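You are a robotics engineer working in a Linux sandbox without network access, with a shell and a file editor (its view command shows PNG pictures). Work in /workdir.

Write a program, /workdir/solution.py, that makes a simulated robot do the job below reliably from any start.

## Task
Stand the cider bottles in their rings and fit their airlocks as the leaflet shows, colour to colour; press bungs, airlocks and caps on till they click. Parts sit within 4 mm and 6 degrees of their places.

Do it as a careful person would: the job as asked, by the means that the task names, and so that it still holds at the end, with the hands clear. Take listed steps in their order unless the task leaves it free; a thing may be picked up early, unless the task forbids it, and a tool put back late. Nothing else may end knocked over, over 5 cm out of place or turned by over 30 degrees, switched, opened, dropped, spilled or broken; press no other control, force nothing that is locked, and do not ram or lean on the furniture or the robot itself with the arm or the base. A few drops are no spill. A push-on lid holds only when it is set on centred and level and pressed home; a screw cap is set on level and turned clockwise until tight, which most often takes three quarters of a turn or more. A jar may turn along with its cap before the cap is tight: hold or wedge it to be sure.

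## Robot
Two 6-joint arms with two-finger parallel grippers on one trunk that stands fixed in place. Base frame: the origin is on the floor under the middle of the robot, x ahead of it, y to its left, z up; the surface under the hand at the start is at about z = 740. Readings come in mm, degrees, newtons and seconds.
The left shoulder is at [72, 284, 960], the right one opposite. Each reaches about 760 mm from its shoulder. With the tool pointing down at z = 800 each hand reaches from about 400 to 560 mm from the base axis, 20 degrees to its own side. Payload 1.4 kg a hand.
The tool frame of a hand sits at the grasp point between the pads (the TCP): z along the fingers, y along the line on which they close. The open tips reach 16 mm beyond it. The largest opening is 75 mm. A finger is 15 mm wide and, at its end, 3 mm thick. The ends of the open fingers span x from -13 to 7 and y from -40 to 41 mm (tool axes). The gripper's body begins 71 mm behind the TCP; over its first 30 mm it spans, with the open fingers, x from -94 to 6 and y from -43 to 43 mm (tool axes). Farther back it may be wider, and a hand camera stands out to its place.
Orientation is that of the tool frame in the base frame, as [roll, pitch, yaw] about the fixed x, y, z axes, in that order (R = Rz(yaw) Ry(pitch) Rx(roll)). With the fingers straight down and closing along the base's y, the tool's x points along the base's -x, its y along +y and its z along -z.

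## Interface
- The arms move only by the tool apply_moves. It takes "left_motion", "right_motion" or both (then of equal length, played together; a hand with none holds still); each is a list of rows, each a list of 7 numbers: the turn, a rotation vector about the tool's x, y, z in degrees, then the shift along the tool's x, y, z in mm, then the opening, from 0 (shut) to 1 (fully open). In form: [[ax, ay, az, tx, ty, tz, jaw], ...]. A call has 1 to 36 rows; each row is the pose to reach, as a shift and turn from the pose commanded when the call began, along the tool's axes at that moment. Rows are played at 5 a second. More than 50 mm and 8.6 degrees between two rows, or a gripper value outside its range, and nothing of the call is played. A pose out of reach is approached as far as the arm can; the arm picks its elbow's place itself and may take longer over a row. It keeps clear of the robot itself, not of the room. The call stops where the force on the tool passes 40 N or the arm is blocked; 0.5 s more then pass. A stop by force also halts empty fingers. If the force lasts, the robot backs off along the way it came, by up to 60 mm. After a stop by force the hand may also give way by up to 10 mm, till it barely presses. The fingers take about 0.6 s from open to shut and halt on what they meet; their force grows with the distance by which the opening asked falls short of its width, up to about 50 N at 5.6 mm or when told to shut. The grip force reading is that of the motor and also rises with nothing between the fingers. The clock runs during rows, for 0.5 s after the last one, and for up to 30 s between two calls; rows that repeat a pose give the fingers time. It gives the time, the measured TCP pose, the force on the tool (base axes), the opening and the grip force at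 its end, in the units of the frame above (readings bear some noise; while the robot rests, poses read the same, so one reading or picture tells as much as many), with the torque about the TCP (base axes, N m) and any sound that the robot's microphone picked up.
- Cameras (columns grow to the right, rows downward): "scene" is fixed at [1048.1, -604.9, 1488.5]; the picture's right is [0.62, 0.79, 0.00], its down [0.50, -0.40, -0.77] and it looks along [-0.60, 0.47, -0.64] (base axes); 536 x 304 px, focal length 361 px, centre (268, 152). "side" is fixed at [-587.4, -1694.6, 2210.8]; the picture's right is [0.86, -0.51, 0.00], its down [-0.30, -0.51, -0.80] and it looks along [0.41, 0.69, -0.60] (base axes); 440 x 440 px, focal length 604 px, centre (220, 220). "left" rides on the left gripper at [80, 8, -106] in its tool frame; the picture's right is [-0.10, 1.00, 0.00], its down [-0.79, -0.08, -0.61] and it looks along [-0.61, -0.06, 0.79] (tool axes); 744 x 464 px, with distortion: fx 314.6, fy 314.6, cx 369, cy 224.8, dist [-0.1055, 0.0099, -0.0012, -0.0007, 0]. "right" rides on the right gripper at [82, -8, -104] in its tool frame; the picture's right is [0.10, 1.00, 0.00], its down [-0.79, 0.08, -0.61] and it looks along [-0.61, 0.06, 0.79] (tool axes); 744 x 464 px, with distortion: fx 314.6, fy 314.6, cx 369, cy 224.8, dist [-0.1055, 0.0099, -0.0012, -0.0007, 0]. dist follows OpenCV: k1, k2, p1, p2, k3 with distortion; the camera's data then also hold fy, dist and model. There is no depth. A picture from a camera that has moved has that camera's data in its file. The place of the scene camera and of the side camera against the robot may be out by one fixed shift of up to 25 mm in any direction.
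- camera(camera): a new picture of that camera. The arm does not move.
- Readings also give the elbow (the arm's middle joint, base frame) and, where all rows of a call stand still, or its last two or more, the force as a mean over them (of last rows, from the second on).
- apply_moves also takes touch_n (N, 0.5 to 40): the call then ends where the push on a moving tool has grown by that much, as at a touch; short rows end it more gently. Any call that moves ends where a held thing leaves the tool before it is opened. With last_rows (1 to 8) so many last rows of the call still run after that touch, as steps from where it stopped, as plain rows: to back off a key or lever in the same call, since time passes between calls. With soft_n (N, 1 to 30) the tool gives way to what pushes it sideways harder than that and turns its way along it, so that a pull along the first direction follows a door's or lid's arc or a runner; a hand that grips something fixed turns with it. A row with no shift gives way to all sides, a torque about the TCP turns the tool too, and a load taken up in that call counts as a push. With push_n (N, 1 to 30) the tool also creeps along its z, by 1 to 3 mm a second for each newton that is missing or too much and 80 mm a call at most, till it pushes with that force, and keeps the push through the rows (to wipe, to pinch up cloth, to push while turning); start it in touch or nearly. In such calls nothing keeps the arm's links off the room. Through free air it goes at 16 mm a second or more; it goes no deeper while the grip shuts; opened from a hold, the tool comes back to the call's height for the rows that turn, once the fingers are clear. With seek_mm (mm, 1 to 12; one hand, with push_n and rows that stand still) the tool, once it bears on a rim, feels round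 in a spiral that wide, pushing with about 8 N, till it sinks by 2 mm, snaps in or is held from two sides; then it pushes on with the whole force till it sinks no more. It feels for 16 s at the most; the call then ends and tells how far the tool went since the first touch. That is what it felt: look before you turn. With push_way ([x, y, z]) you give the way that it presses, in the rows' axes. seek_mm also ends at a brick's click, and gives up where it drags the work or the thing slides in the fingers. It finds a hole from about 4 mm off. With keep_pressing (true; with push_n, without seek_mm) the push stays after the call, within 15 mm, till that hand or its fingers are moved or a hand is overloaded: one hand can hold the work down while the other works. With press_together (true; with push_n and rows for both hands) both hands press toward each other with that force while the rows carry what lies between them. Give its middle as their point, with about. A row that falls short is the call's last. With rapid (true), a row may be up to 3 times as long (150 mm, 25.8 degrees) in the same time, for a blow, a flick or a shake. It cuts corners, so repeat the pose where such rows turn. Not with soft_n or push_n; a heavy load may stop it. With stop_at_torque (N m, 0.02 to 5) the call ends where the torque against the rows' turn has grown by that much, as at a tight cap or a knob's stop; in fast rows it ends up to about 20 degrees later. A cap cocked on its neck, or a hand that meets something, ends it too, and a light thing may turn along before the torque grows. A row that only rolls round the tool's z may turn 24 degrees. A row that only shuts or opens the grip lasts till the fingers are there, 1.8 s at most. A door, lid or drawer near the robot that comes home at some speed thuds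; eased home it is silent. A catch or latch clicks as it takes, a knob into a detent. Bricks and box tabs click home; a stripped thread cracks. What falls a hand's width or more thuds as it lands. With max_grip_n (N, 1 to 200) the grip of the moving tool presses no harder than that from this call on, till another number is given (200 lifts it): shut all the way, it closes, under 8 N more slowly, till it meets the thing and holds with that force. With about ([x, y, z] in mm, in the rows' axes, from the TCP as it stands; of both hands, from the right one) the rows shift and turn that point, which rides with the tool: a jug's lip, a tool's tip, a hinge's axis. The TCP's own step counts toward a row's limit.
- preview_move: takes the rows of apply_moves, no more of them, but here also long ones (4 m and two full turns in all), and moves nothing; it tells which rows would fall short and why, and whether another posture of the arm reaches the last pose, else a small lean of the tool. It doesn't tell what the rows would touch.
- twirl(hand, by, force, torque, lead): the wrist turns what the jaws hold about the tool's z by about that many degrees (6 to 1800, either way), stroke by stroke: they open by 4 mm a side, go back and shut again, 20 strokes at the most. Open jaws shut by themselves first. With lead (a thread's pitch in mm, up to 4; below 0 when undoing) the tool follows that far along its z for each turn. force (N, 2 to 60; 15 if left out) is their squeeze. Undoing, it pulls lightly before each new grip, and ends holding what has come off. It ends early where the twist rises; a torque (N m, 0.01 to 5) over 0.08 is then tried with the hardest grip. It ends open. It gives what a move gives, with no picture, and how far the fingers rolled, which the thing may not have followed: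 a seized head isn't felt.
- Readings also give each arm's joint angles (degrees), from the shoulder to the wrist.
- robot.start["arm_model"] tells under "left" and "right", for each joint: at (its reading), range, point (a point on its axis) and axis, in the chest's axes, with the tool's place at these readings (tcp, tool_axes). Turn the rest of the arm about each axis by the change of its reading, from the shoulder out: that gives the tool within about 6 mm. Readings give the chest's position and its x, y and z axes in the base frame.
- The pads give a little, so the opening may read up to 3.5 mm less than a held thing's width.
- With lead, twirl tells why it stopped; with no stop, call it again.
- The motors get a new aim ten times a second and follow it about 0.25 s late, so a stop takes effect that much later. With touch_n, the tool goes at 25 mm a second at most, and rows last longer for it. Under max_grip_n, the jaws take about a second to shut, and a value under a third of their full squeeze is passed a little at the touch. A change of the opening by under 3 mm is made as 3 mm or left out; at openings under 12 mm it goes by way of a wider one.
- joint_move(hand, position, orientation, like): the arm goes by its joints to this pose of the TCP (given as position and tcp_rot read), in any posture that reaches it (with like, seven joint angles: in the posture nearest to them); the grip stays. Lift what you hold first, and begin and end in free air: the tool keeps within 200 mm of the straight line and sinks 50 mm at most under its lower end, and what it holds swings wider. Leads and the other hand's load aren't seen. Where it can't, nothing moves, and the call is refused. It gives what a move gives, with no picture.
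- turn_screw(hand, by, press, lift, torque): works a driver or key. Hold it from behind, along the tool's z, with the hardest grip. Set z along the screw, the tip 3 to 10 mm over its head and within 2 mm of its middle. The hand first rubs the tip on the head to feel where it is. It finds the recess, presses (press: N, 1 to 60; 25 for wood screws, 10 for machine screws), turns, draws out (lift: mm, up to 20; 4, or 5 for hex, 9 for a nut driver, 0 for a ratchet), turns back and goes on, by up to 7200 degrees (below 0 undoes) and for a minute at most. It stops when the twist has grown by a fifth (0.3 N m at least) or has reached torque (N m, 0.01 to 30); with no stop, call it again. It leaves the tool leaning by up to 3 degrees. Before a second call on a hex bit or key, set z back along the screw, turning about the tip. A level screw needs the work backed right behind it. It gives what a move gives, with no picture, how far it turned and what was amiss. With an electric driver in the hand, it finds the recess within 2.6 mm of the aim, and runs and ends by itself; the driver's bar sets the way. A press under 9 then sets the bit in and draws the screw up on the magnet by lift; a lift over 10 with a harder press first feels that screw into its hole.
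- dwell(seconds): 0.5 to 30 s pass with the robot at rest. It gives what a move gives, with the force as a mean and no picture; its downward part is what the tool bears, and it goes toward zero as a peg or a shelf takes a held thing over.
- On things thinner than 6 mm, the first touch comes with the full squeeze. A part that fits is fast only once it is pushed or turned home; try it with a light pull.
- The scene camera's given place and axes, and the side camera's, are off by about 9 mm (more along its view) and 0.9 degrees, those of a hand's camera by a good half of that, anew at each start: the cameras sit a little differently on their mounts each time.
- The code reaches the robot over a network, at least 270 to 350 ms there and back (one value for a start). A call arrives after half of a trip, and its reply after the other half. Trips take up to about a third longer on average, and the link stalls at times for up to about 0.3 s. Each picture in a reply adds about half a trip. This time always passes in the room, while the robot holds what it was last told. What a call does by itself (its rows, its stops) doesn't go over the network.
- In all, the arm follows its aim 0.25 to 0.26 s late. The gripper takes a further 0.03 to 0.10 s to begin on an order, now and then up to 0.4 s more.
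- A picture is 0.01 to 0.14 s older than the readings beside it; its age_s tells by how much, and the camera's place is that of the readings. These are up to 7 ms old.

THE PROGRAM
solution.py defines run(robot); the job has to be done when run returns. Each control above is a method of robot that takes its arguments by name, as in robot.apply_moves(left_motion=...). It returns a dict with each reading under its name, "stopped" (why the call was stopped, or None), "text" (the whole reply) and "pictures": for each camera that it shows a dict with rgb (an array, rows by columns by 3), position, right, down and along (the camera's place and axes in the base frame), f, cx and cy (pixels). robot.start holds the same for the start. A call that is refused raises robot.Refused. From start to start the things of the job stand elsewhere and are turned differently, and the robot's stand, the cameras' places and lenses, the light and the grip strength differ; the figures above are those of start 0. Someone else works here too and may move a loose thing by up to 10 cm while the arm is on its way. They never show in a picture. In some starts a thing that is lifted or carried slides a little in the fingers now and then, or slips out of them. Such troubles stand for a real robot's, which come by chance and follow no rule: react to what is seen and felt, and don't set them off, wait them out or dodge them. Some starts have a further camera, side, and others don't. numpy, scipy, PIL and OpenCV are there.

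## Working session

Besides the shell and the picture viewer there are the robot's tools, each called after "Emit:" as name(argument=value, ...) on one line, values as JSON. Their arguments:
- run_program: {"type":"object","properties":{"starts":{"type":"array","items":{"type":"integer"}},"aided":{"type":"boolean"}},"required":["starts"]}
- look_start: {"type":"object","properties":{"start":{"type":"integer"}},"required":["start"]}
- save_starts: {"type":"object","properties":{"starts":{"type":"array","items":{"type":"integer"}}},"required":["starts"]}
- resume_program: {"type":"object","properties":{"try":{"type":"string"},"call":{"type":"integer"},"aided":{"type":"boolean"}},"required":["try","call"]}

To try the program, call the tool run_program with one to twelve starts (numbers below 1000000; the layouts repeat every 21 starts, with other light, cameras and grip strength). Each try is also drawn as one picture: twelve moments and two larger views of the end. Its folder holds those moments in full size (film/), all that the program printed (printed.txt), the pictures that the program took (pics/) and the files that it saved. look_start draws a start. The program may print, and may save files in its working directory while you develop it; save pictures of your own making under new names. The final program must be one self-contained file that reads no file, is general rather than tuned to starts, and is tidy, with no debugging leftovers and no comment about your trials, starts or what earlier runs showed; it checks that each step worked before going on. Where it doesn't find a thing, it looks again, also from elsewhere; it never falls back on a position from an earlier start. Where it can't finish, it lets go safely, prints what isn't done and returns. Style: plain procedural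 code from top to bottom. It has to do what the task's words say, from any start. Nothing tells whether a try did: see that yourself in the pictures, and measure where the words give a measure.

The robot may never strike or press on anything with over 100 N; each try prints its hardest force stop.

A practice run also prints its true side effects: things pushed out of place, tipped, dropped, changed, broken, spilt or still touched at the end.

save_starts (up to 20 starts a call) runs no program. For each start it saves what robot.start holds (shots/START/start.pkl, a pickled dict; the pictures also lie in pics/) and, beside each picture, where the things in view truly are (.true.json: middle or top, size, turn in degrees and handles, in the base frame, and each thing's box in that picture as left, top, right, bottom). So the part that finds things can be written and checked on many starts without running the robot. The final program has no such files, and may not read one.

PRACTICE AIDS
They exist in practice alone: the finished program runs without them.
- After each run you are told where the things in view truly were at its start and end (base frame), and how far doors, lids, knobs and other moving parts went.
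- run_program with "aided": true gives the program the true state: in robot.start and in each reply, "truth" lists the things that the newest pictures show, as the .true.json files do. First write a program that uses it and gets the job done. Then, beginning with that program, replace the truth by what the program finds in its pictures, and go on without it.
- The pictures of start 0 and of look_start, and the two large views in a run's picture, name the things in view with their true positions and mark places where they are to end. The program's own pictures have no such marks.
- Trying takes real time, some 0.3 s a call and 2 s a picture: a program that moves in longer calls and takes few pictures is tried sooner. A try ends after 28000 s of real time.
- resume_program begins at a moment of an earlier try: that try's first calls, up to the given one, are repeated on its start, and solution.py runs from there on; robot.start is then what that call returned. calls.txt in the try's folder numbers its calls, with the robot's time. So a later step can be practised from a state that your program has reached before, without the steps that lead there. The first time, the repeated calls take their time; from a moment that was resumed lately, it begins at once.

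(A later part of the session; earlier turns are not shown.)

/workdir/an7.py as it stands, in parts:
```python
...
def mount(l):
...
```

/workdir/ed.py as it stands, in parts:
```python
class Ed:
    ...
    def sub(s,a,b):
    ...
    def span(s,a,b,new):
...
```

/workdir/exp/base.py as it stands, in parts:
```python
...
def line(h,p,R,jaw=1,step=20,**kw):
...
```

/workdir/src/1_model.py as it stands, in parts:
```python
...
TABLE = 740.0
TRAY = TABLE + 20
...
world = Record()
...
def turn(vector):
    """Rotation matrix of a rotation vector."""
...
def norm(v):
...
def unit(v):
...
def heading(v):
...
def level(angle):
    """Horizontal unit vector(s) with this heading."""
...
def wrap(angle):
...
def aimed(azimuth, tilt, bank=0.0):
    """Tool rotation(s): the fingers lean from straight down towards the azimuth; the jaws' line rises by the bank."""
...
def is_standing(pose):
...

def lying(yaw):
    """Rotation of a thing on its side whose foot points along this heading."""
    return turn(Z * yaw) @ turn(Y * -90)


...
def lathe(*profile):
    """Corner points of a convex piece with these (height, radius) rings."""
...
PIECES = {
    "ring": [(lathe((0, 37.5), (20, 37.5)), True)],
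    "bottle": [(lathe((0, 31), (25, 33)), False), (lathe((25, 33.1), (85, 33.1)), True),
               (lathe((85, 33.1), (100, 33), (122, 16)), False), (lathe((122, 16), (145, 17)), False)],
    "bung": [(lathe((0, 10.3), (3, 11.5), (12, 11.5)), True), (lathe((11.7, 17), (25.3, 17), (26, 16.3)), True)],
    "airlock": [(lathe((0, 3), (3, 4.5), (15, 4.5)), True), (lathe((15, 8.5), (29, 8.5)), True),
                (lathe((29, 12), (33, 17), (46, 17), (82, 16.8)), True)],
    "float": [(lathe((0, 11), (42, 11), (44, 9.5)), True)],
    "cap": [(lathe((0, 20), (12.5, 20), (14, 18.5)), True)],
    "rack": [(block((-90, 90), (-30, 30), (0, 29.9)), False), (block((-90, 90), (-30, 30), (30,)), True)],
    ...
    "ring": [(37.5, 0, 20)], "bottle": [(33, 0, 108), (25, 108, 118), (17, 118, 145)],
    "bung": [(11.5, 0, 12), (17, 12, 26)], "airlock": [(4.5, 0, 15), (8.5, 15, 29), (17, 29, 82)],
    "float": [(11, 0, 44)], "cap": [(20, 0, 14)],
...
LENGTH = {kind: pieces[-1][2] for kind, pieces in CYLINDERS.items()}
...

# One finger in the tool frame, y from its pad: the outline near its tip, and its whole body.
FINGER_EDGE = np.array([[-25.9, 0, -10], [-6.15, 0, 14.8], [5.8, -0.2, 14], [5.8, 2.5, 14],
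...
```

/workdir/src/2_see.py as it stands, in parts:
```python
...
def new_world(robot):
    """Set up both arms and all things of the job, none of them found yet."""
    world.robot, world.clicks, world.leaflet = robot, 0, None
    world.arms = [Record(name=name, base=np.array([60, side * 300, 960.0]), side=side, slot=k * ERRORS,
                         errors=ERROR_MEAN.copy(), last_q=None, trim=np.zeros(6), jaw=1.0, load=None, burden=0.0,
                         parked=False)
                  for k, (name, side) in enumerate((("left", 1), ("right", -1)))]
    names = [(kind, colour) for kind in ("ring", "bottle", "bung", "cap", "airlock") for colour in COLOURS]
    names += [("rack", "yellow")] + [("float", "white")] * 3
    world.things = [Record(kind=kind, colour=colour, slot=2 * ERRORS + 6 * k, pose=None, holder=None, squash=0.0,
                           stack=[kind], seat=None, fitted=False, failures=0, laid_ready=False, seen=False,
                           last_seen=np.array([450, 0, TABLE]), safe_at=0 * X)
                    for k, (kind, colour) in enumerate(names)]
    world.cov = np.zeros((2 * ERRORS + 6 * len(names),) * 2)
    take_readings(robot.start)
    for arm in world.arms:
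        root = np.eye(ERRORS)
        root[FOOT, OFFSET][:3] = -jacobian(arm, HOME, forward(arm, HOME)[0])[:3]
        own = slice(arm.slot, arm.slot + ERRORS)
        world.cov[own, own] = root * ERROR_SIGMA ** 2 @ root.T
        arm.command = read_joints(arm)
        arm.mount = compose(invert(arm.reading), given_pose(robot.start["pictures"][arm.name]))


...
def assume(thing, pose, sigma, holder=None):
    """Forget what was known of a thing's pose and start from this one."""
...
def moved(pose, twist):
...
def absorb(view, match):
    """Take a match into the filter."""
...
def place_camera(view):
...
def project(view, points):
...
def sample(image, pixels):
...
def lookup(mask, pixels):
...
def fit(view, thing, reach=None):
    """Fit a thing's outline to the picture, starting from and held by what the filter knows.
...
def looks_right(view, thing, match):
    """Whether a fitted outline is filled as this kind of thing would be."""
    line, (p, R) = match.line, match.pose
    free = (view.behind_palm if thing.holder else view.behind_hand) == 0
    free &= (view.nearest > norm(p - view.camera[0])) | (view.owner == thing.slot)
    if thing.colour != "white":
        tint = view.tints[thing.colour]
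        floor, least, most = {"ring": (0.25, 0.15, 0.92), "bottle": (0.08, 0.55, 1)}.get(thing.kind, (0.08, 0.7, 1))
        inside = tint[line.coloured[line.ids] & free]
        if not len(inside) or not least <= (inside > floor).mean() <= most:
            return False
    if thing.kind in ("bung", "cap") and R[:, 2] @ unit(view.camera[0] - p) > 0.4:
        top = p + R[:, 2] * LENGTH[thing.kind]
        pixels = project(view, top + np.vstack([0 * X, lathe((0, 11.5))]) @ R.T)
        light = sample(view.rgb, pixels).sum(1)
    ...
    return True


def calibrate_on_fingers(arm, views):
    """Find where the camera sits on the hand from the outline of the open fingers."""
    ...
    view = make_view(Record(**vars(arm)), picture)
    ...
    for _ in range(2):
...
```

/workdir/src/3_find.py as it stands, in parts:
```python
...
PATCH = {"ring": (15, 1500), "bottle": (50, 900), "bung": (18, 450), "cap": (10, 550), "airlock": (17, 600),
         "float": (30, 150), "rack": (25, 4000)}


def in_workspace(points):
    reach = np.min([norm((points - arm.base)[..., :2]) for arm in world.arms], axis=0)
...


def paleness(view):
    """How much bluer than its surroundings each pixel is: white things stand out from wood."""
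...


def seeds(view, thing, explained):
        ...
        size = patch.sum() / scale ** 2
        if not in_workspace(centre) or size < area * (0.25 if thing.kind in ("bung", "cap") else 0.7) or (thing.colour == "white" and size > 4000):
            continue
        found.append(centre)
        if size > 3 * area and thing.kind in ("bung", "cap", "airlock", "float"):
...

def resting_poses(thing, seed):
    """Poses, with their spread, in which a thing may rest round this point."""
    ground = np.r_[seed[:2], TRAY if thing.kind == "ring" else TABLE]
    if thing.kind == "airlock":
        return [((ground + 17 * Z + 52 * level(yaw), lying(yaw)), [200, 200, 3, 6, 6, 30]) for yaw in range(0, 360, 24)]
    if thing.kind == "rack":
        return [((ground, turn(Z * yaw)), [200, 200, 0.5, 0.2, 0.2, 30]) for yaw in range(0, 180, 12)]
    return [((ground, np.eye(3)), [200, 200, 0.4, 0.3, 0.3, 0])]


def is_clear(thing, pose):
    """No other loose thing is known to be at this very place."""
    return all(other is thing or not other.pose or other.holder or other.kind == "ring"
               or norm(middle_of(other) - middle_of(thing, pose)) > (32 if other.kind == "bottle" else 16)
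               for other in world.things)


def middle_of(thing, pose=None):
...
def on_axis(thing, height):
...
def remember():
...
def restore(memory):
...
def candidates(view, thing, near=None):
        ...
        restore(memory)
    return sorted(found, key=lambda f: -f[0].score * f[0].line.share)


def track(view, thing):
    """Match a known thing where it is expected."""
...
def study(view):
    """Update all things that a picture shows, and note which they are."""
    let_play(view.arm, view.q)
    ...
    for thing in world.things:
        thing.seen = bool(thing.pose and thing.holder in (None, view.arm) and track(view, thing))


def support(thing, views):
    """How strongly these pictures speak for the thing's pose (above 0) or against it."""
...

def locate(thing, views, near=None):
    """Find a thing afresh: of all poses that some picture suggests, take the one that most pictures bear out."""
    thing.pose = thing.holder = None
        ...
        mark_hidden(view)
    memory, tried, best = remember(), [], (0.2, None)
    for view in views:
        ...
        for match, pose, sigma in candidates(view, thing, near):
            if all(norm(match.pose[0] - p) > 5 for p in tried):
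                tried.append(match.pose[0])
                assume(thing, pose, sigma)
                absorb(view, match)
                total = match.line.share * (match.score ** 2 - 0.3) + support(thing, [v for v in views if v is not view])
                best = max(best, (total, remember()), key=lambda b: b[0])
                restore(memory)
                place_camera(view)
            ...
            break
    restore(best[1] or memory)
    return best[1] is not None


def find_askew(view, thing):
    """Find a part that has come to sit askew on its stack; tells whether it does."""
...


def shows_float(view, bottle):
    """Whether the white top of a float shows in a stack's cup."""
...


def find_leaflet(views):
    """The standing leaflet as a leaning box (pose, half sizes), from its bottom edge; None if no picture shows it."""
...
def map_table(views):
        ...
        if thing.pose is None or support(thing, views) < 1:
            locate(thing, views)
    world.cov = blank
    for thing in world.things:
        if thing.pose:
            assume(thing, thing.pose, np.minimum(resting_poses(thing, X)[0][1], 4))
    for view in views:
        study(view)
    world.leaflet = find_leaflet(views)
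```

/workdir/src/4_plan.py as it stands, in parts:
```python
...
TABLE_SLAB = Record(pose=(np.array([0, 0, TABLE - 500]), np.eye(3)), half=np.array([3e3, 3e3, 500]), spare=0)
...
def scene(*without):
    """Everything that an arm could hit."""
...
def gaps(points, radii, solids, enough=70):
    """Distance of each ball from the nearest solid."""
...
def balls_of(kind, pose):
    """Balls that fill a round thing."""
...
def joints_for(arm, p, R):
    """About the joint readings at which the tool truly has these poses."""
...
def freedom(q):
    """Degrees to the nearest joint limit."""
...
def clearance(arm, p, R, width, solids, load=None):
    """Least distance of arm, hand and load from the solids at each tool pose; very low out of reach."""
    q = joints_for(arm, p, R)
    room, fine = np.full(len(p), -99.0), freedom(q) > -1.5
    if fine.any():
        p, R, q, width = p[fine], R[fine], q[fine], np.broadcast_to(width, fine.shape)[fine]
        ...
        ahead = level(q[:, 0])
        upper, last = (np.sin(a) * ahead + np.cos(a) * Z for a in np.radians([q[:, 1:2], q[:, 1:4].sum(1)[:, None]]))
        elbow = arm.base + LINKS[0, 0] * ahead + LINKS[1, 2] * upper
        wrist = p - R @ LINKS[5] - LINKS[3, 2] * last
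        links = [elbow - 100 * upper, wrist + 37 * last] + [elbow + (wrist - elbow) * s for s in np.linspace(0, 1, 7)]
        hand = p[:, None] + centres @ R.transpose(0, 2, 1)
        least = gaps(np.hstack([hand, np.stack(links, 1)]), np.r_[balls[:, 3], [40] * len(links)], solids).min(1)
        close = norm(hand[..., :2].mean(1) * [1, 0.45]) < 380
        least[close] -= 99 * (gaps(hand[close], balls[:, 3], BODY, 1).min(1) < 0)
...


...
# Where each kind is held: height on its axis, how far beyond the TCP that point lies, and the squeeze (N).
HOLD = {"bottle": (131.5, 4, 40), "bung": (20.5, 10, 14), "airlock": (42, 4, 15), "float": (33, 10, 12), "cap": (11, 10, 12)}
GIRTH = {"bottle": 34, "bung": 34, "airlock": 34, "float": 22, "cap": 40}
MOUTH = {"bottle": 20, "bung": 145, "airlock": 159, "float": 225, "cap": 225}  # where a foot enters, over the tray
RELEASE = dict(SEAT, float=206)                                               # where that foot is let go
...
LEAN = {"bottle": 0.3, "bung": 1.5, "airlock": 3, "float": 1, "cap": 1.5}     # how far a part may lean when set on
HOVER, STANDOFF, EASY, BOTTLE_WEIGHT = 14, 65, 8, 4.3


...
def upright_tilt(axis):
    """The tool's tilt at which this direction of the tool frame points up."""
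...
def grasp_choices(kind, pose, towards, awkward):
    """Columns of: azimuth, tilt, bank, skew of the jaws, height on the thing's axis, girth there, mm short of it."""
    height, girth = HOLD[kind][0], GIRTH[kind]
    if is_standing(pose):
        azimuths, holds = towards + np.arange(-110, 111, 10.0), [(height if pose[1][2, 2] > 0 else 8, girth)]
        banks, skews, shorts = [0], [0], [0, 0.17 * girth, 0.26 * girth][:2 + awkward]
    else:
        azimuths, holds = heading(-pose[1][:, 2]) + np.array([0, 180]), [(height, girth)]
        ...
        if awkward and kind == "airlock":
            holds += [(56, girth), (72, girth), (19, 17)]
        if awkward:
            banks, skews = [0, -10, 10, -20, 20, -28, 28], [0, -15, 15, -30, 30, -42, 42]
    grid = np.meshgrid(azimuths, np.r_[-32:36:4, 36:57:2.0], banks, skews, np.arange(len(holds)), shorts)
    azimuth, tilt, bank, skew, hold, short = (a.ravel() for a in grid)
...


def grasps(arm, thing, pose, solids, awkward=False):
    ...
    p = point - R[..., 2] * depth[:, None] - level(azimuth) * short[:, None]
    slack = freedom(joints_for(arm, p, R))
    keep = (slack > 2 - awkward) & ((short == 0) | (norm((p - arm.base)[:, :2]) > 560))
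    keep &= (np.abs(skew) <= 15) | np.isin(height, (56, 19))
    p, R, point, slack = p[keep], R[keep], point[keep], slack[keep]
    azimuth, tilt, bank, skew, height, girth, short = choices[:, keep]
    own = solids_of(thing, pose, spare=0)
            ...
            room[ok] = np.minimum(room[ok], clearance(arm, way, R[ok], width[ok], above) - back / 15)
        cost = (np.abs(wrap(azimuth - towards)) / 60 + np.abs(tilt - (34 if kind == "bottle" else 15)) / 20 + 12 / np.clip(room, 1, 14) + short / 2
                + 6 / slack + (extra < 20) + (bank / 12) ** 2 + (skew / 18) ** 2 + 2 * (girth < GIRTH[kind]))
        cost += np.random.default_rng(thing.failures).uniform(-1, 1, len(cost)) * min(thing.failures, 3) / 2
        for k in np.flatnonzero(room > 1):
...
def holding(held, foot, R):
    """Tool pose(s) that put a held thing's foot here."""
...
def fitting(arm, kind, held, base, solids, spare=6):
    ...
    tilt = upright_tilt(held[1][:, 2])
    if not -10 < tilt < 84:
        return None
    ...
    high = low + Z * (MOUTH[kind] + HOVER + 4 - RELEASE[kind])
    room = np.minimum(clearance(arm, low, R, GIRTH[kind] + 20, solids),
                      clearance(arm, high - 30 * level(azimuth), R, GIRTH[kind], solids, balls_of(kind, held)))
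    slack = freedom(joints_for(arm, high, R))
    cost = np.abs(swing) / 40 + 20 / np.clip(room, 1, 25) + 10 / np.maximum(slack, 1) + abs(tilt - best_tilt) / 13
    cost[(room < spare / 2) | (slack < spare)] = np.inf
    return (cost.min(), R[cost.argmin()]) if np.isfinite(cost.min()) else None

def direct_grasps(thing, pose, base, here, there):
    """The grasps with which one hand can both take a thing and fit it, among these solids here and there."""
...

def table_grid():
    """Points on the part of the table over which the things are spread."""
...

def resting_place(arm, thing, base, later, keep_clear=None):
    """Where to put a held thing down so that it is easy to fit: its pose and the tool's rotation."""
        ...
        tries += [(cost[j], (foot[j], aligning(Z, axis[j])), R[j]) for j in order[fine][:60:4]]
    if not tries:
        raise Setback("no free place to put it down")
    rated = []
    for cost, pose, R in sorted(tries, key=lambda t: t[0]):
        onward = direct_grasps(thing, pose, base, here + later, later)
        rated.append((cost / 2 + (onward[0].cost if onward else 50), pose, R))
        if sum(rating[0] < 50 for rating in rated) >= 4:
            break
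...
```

View /workdir/view/a.png

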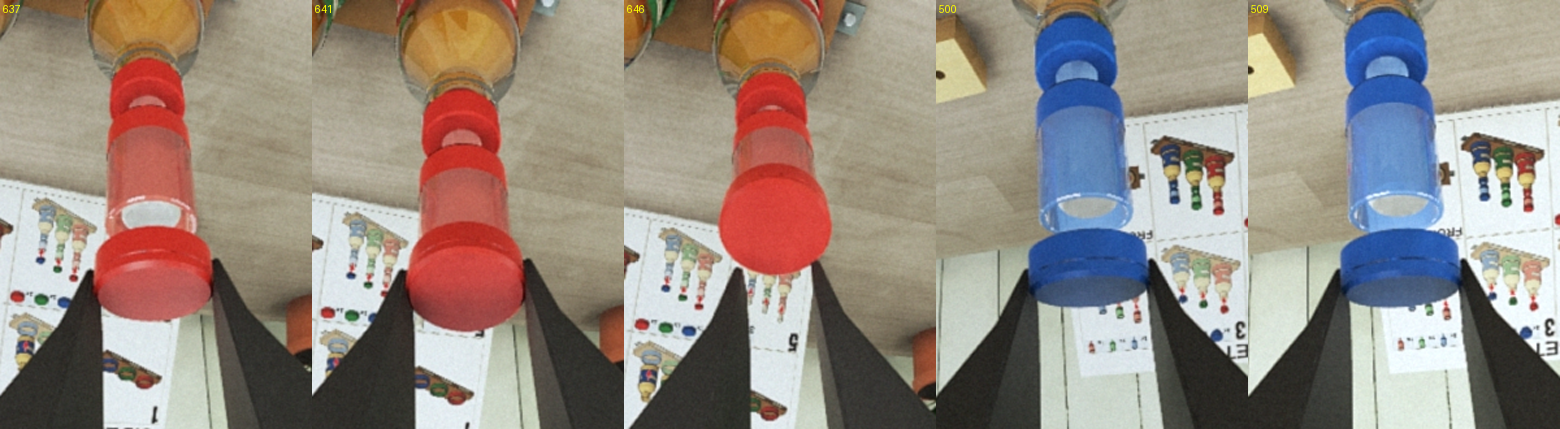

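```bash
cd /workdir && cat ed.py && cp -r src src_025 && cat > p.py <<'E'
from ed import Ed
e=Ed('src/1_model.py')
e.sub('''    "bung": [(lathe((0, 10.3), (3, 11.5), (12, 11.5)), True), (lathe((11.7, 17), (25.3, 17), (26, 16.3)), True)],
    "airlock": [(lathe((0, 3), (3, 4.5), (15, 4.5)), True), (lathe((15, 8.5), (29, 8.5)), True),
                (lathe((29, 12), (33, 17), (46, 17), (82, 16.8)), True)],
    "float": [(lathe((0, 11), (42, 11), (44, 9.5)), True)],
    "cap": [(lathe((0, 20), (12.5, 20), (14, 18.5)), True)],''','''    "bung": [(lathe((0, 10.4), (3.3, 11.7), (12, 11.9)), True), (lathe((12, 17), (25.2, 17), (26, 16.2)), True)],
    "airlock": [(lathe((0, 2.8), (4, 4.3), (16, 4.4)), True), (lathe((16.2, 8.4), (30, 8.4)), True),
                (lathe((30.2, 12), (34.4, 17.1), (47, 17), (82, 16.9)), True)],
    "float": [(lathe((0, 11.2), (42, 11.1), (44, 9.7)), True)],
    "cap": [(lathe((0, 19.9), (12.5, 20), (14, 18.7)), True)],''')
e.sub('''"airlock": [(4.5, 0, 15), (8.5, 15, 29), (17, 29, 82)],''','''"airlock": [(4.5, 0, 16), (8.5, 16, 30), (17, 30, 82)],''')
e.sub('''def lying(yaw):
    """Rotation of a thing on its side whose foot points along this heading."""
    return turn(Z * yaw) @ turn(Y * -90)
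''','''def leaning(yaw, lean):
    """Rotation of a thing that leans back so far that its foot swings towards this heading."""
    return turn(Z * yaw) @ turn(Y * -lean)
''')
e.sub('''# One finger in the tool frame''','''
def resting(kind, spot, yaw, lean):
    """The pose in which a thing, leaning so, touches the ground with its middle over the spot."""
    R = leaning(yaw, lean)
    lowest = min((points @ R[2]).min() for points, _ in PIECES[kind])
    return spot - R[:, 2] * [1, 1, 0] * LENGTH.get(kind, 0) / 2 - Z * lowest, R


# One finger in the tool frame''')

e=Ed('src/2_see.py')
e.sub('''world.robot, world.clicks, world.leaflet = robot, 0, None''','''world.robot, world.clicks, world.leaflet, world.table = robot, 0, None, None''')
e.sub('''                           stack=[kind], seat=None, fitted=False, failures=0, laid_ready=False, seen=False,
                           last_seen=np.array([450, 0, TABLE]), safe_at=0 * X)''','''                           stack=[kind], seat=None, fitted=False, failures=0, laid_ready=False, seen=None,
                           last_seen=None, lost=False, ends_known=True, safe_at=0 * X)''')
e.span('''    if thing.kind in ("bung", "cap") and R[:, 2] @ unit''','''def calibrate_on_fingers''','''    end = facing_end(view, thing, match.pose)
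    if end is None or thing.holder:
        return True
    radius = 11.5 if end and thing.kind != "float" else 8.5
    pixels = project(view, p + (Z * end + np.vstack([0 * X, lathe((0, radius))])) @ R.T)
    light = sample(view.rgb, pixels).sum(1)
    return not lookup(free, pixels)[0] or (light[0] < 0.82 * np.median(light[1:])) == (thing.kind == "bung")


def facing_end(view, thing, pose):
    """The height of that end face of a small part which the camera sees well, if any."""
    for end, sign in ((LENGTH[thing.kind], 1), (0, -1)) if thing.kind in ("bung", "cap") else ():
        if sign * pose[1][:, 2] @ unit(view.camera[0] - pose[0] - end * pose[1][:, 2]) > 0.4:
            return end
    return None


''')

e=Ed('src/3_find.py')
e.span('def in_workspace','def paleness','''def in_workspace(point):
    """Whether a thing of the job may be at this point: within reach, near the others, and before the leaflet."""
    if world.table is not None and norm((world.table - point)[:, :2]).min() > 150:
        return False
    if world.leaflet:
        (centre, R), half = world.leaflet
        depth, across, _ = (point - centre) @ R
        if depth > -half[0] and abs(across) < half[1] * 1.3:
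            return False
    reach = min(norm((point - arm.base)[:2]) for arm in world.arms)
    return reach < 790 and (point[0] > 130 or abs(point[1]) > 450)


''')
e.sub('''        if not in_workspace(centre) or size < area * (0.25 if thing.kind in ("bung", "cap") else 0.7) or (thing.colour == "white" and size > 4000):
            continue
''','''        smallest = area * (0.25 if thing.kind in ("bung", "cap") else 0.7)
        if size < smallest or (thing.colour == "white" and size > 4000) or not in_workspace(centre):
            continue
''')
e.span('def resting_poses','def is_clear','''def resting_poses(thing, seed):
    """Poses, with their spread, in which a thing may rest round this point; once work has begun it may have fallen."""
    kind, ground = thing.kind, np.r_[seed[:2], TRAY if thing.kind == "ring" else TABLE]
    if kind == "rack":
        return [(resting(kind, ground, yaw, 0), [200, 200, 0.5, 0.2, 0.2, 30]) for yaw in range(0, 180, 12)]
    standing = [(resting(kind, ground, 0, lean), [200, 200, 0.4, 0.3, 0.3, 0]) for lean in (0, 180)]
    lying = [(resting(kind, ground + level(yaw) * 11 * (kind == "airlock"), yaw, 90), [200, 200, 3, 6, 6, 30])
             for yaw in range(0, 360, 24)]
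    if kind == "airlock":
        return lying + standing[1:] * (world.table is not None)
    return standing + lying if kind in ("bung", "float") and world.table is not None else standing[:1]


''')
e.sub('''    return sorted(found, key=lambda f: -f[0].score * f[0].line.share)''','''    return sorted(found, key=lambda f: -f[0].score * f[0].line.share - 0.05 * f[1][1][2, 2])''')
e.sub('''        thing.seen = bool(thing.pose and thing.holder in (None, view.arm) and track(view, thing))''','''        thing.seen = track(view, thing) if thing.pose and thing.holder in (None, view.arm) else None''')
e.sub('''"""Update all things that a picture shows, and note which they are."""''','''"""Update all things that a picture shows, and note their matches."""''')
e.sub('''def locate(thing, views, near=None):
    """Find a thing afresh: of all poses that some picture suggests, take the one that most pictures bear out."""''','''def locate(thing, views, near=None, least=0.2):
    """Find a thing afresh: of all poses that some picture suggests, take the one that most pictures bear out."""''')
e.sub('''remember(), [], (0.2, None)''','''remember(), [], (least, None, None)''')
e.sub('''            if all(norm(match.pose[0] - p) > 5 for p in tried):
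                tried.append(match.pose[0])''','''            if all(norm(match.pose[0] - p) > 5 for p in tried):
                tried.append(match.pose[0])''')
e.sub('''                total = match.line.share * (match.score ** 2 - 0.3) + support(thing, [v for v in views if v is not view])
                best = max(best, (total, remember()), key=lambda b: b[0])''','''                total = match.line.share * (match.score ** 2 - 0.3) + support(thing, set(views) - {view})
                best = max(best, (total * (1 + 0.1 * pose[1][2, 2]), remember(), match), key=lambda b: b[0])''')
e.sub('''total = match.line.share * (match.score ** 2 - 0.3) + support(thing, set(views) - {view})
''','''total = match.line.share * (match.score ** 2 - 0.3)
                total += support(thing, [other for other in views if other is not view])
''')
e.sub('''    restore(best[1] or memory)
    return best[1] is not None
''','''    restore(best[1] or memory)
    thing.ends_known = thing.kind != "float" or world.table is None
    return best[2]
''')
e.span('def find_askew','def shows_float','''def refit(view, thing, poses, sigma, least):
    """Fit a thing from each of these poses and keep the best match, if its score is good enough."""
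    memory, best = remember(), (least, None, None)
    for pose in poses:
        assume(thing, pose, sigma, thing.holder)
        match = fit(view, thing)
        if match and match.score > best[0] and match.surprise < 4 and looks_right(view, thing, match):
            absorb(view, match)
            best = match.score, remember(), match
        restore(memory)
        place_camera(view)
    restore(best[1] or memory)
    place_camera(view)
    return best[2]


def swung(pose, pivot, lean):
    """A pose turned by this rotation vector about a point."""
    return pivot + turn(lean) @ (pose[0] - pivot), turn(lean) @ pose[1]


def find_askew(view, thing):
    """Find a part that has come to sit askew on its stack."""
    pivot = on_axis(thing, min(LENGTH[thing.kind] / 2, 13))
    leans = [0 * X, *(22 * level(np.arange(0, 360, 60.0)))]
    return refit(view, thing, [moved(swung(thing.pose, pivot, lean), np.r_[4 * Z, 0 * X]) for lean in leans],
                 [5, 5, 4, 10, 10, 0], 0.7)


def find_slid(view, thing):
    """Find a held part that has slid or swung in the fingers."""
    poses = [moved(swung(thing.pose, HOLD[thing.kind][1] * Z, Y * lean), np.r_[thing.pose[1][:, 2] * slide, 0 * X])
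             for lean, slide in ((0, 0), (-15, 0), (15, 0), (-30, 0), (30, 0), (0, -9), (0, 9))]
    return refit(view, thing, poses, [4, 1, 4, 3, 8, 3], thing.seen.score + 0.12 if thing.seen else 0.6)


''')
e.sub('''            locate(thing, views)
    world.cov = blank''','''            locate(thing, views, least=SURE)
    world.cov = blank''')
e.sub('''            assume(thing, thing.pose, np.minimum(resting_poses(thing, X)[0][1], 4))
    for view in views:
        study(view)
    world.leaflet = find_leaflet(views)''','''            assume(thing, thing.pose, np.minimum(resting_poses(thing, X)[0][1], 4))
    for view in views:
        study(view)
    world.leaflet = find_leaflet(views)''')
e.sub('''         "float": (30, 150), "rack": (25, 4000)}
''','''         "float": (30, 150), "rack": (25, 4000)}
SURE = 0.8  # more support than a single picture can give
''')

e=Ed('src/4_plan.py')
e.sub('''        upper, last = (np.sin(a) * ahead + np.cos(a) * Z for a in np.radians([q[:, 1:2], q[:, 1:4].sum(1)[:, None]]))
''','''        pitch = q[:, 1:4].sum(1)[:, None]
        upper, last, out = (np.sin(a) * ahead + np.cos(a) * Z for a in np.radians([q[:, 1:2], pitch, pitch - 90]))
''')
e.sub('''        links = [elbow - 100 * upper, wrist + 37 * last] + [elbow + (wrist - elbow) * s for s in np.linspace(0, 1, 7)]
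        hand = p[:, None] + centres @ R.transpose(0, 2, 1)
        least = gaps(np.hstack([hand, np.stack(links, 1)]), np.r_[balls[:, 3], [40] * len(links)], solids).min(1)
''','''        motor = wrist + 70 * last + 60 * out
        links = [motor, elbow - 100 * upper, wrist + 37 * last, *np.linspace(elbow, wrist, 7)]
        hand = p[:, None] + centres @ R.transpose(0, 2, 1)
        least = gaps(np.hstack([hand, np.stack(links, 1)]), np.r_[balls[:, 3], 46, [40] * 9], solids).min(1)
''')
e.sub('''HOLD = {"bottle": (131.5, 4, 40), "bung": (20.5, 10, 14), "airlock": (42, 4, 15), "float": (33, 10, 12), "cap": (11, 10, 12)}
GIRTH = {"bottle": 34, "bung": 34, "airlock": 34, "float": 22, "cap": 40}
''','''HOLD = {"bottle": (131.5, 4, 40), "bung": (20.5, 10, 14), "airlock": (42, 4, 22), "float": (33, 9, 14),
        "cap": (11, 10, 12)}
GIRTH = {"bottle": 34, "bung": 34, "airlock": 34, "float": 22, "cap": 40}
UPSIDE_DOWN = {"bung": (4, 23), "airlock": (42, 34), "float": (11, 22)}       # height and girth at which to take it
''')
e.sub('''HOVER, STANDOFF, EASY, BOTTLE_WEIGHT = 14, 65, 8, 4.3
''','''HOVER, STANDOFF, EASY, BOTTLE_WEIGHT, HOOK = 14, 65, 8, 4.3, 13
''')
e.sub('''    height, girth = HOLD[kind][0], GIRTH[kind]
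    if is_standing(pose):
        azimuths, holds = towards + np.arange(-110, 111, 10.0), [(height if pose[1][2, 2] > 0 else 8, girth)]
        banks, skews, shorts = [0], [0], [0, 0.17 * girth, 0.26 * girth][:2 + awkward]
''','''    height, girth, tilts = HOLD[kind][0], GIRTH[kind], np.r_[-32:36:4, 36:57:2.0]
    if is_standing(pose):
        if pose[1][2, 2] < 0:
            (height, girth), tilts = UPSIDE_DOWN[kind], tilts[(tilts <= -16) | (tilts >= 42)]
        azimuths, holds = towards + np.arange(-110, 111, 10.0), [(height, girth)]
        banks, skews, shorts = [0], [0], [0, 0.17 * girth, 0.26 * girth][:2 + awkward]
''')
e.sub('''(19, 17)]''','''(21, 17)]''')
e.sub('''np.isin(height, (56, 19))''','''np.isin(height, (56, 21))''')
e.sub('''np.meshgrid(azimuths, np.r_[-32:36:4, 36:57:2.0], banks''','''np.meshgrid(azimuths, tilts, banks''')
e.sub('''    slack = freedom(joints_for(arm, p, R))
    keep = (slack > 2 - awkward) & ((short == 0) | (norm((p - arm.base)[:, :2]) > 560))
''','''    q = joints_for(arm, p, R)
    keep = (freedom(q) > 2 - awkward) & ((short == 0) | (norm((p - arm.base)[:, :2]) > 560))
''')
e.sub('''    p, R, point, slack = p[keep], R[keep], point[keep], slack[keep]
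''','''    p, R, point, q = p[keep], R[keep], point[keep], q[keep]
''')
e.span('''        cost = (np.abs(wrap(azimuth - towards)) / 60''','''        cost += np.random''','''        cost = np.abs(wrap(azimuth - towards)) / 60 + np.abs(tilt - (34 if kind == "bottle" else 15)) / 20
        cost += 12 / np.clip(room, 1, 14) + (extra < 20) + 6 / freedom(q) + np.maximum(33 - q[:, 2], 0) / 5
        cost += short / 2 + (bank / 12) ** 2 + (skew / 18) ** 2 + 2 * (girth < GIRTH[kind])
''')
e.sub('''    if not -10 < tilt < 84:''','''    if not spare - 28 < tilt < 92 - 2 * spare:''')
e.sub('''    room = np.minimum(clearance(arm, low, R, GIRTH[kind] + 20, solids),
                      clearance(arm, high - 30 * level(azimuth), R, GIRTH[kind], solids, balls_of(kind, held)))
''','''    room = np.minimum(clearance(arm, low, R, GIRTH[kind] + 20, solids),
                      clearance(arm, high - 30 * level(azimuth), R, GIRTH[kind], solids, balls_of(kind, held)))
    if kind == "cap":
        hooked = holding(held, base + Z * MOUTH[kind], aimed(azimuth, tilt + HOOK))
        room = np.minimum(room, clearance(arm, *hooked, GIRTH[kind] + 20, solids))
''')
e.span('def resting_place','@@END@@' if 0 else '''    if not tries:''','''def ways_to_rest(thing):
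    """The ways to set a held thing down: its lean once it rests, and the tool's tilt, which may fall short of that."""
    upright, ways = upright_tilt(thing.pose[1][:, 2]), []
    for lean in {"bottle": (0,), "cap": (0,), "airlock": (90, -90, 180)}.get(thing.kind, (0, 90, -90, 180)):
        tilt = wrap(upright + lean)
        slack = 26 if thing.kind == "cap" or abs(lean) == 90 else 4
        near = np.clip(tilt, -26, 50)
        near = tilt + np.clip(near - tilt, -slack, slack) if abs(near - tilt) > 3 else tilt
        if -34 < near < 57:
            ways.append((lean, near, abs(near - tilt) / 8 + {0: 0, 180: 20}.get(lean, 4 * (thing.kind != "airlock"))))
    return ways


def resting_place(arm, thing, base, later, keep_clear=None):
    """Where to put a held thing down so that it is easy to fit: its poses on release and at rest, the tool's rotation."""
    kind, here = thing.kind, scene()
    room = gaps(world.table + 20 * Z, 0, [solid for solid in here + later if solid is not TABLE_SLAB], 120)
    spots, room = world.table[room > 50], room[room > 50]
    shared = np.max([norm((spots - other.base)[:, :2]) for other in world.arms], axis=0) < 500
    fitter = min(world.arms, key=lambda other: norm(base - other.base))
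    k, swing = (a.ravel() for a in np.meshgrid(np.arange(len(spots)), np.arange(-100, 101, 20.0)))
    azimuth, outward = heading(spots[k] - arm.base) + swing, (spots[k] - fitter.base) * [1, 1, 0]
    tries = []
    for lean, tilt, effort in ways_to_rest(thing):
        held_lean = tilt - upright_tilt(thing.pose[1][:, 2])
        forth, _, up = resting(kind, 0 * X, 0, held_lean)[0]
        R = aimed(azimuth, tilt)
        p = holding(thing.pose, spots[k] + forth * level(azimuth) + up * Z, R)[0]
        cost = effort + np.abs(swing) / 80 + 150 / room[k] + shared[k] + np.abs(norm(outward) - 350) / 60
        cost += 8 / np.clip(freedom(joints_for(arm, p, R)), 0.1, 20)
        if abs(lean) == 90:
            cost += 3 * np.maximum(0.3 + np.sign(lean) * (level(azimuth) * unit(outward)).sum(1), 0)
        if keep_clear:
            cost += 9 * (norm((spots[k] - middle_of(keep_clear))[:, :2]) < 230)
        order = np.argsort(cost)[:600]
        fine = clearance(arm, p[order], R[order], GIRTH[kind] + 20, [TABLE_SLAB]) > 0
        for lift in (25, 60):
            fine &= clearance(arm, p[order] + Z * lift, R[order], GIRTH[kind] + 20, here) > 18
        tries += [(cost[j], *(resting(kind, spots[k[j]], azimuth[j], a) for a in (held_lean, lean)), R[j])
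                  for j in order[fine][:60:4]]
''')
e.span('''    for cost, pose, R in sorted(tries''','''        if sum(rating[0] < 50''','''    for cost, released, pose, R in sorted(tries, key=lambda t: t[0]):
        onward = direct_grasps(thing, pose, base, here + later, later)
        rated.append((cost / 2 + (onward[0].cost if onward else 50), released, pose, R))
''')
e.sub('''def table_grid():''','''def vantages(point, azimuth):
    """Arms and tool poses with a clear, close view of a point, looking about along this azimuth; the best first."""
    swing, tilt, back = (a.ravel() for a in np.meshgrid(np.arange(-110, 111, 10.0), (10, 25, 40), (70, 130, 200)))
    solids, options = scene(), []
    for arm in world.arms:
        looking = heading(point - arm.base) + swing
        R = aimed(looking, tilt)
        p = point - R[..., 2] * back[:, None]
        sight = gaps(np.linspace(p + R @ arm.mount[0], point, 12)[:10], 0, solids[1:]).min(0)
        slack = freedom(joints_for(arm, p, R))
        cost = np.abs(wrap(looking - azimuth)) / 25 + np.abs(swing) / 80 + np.abs(tilt - 25) / 20 + np.abs(back - 120) / 60
        cost += 3 * (sight < 8) + arm.parked
        options += [(cost[k], arm, (p[k], R[k])) for k in np.flatnonzero((clearance(arm, p, R, 75, solids) > 22) & (slack > 4))]
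    return [option[1:] for option in sorted(options, key=lambda option: option[0])]


def table_grid():''')
E
python p.py
```

```text
class Ed:
    def __init__(s,f): s.f='/workdir/src/'+f; s.s=open(s.f).read()
    def sub(s,a,b):
        assert s.s.count(a)==1,(a,s.s.count(a)); s.s=s.s.replace(a,b); open(s.f,'w').write(s.s); return s
    def span(s,a,b,new):
        i=s.s.index(a); j=s.s.index(b,i) if b else len(s.s); s.s=s.s[:i]+new+s.s[j:]; open(s.f,'w').write(s.s); return sTraceback (most recent call last):
  File "/workdir/p.py", line 2, in <module>
    e=Ed('src/1_model.py')
  File "/workdir/ed.py", line 2, in __init__
    def __init__(s,f): s.f='/workdir/src/'+f; s.s=open(s.f).read()
                                                  ~~~~^^^^^
FileNotFoundError: [Errno 2] No such file or directory: '/workdir/src/src/1_model.py'
```

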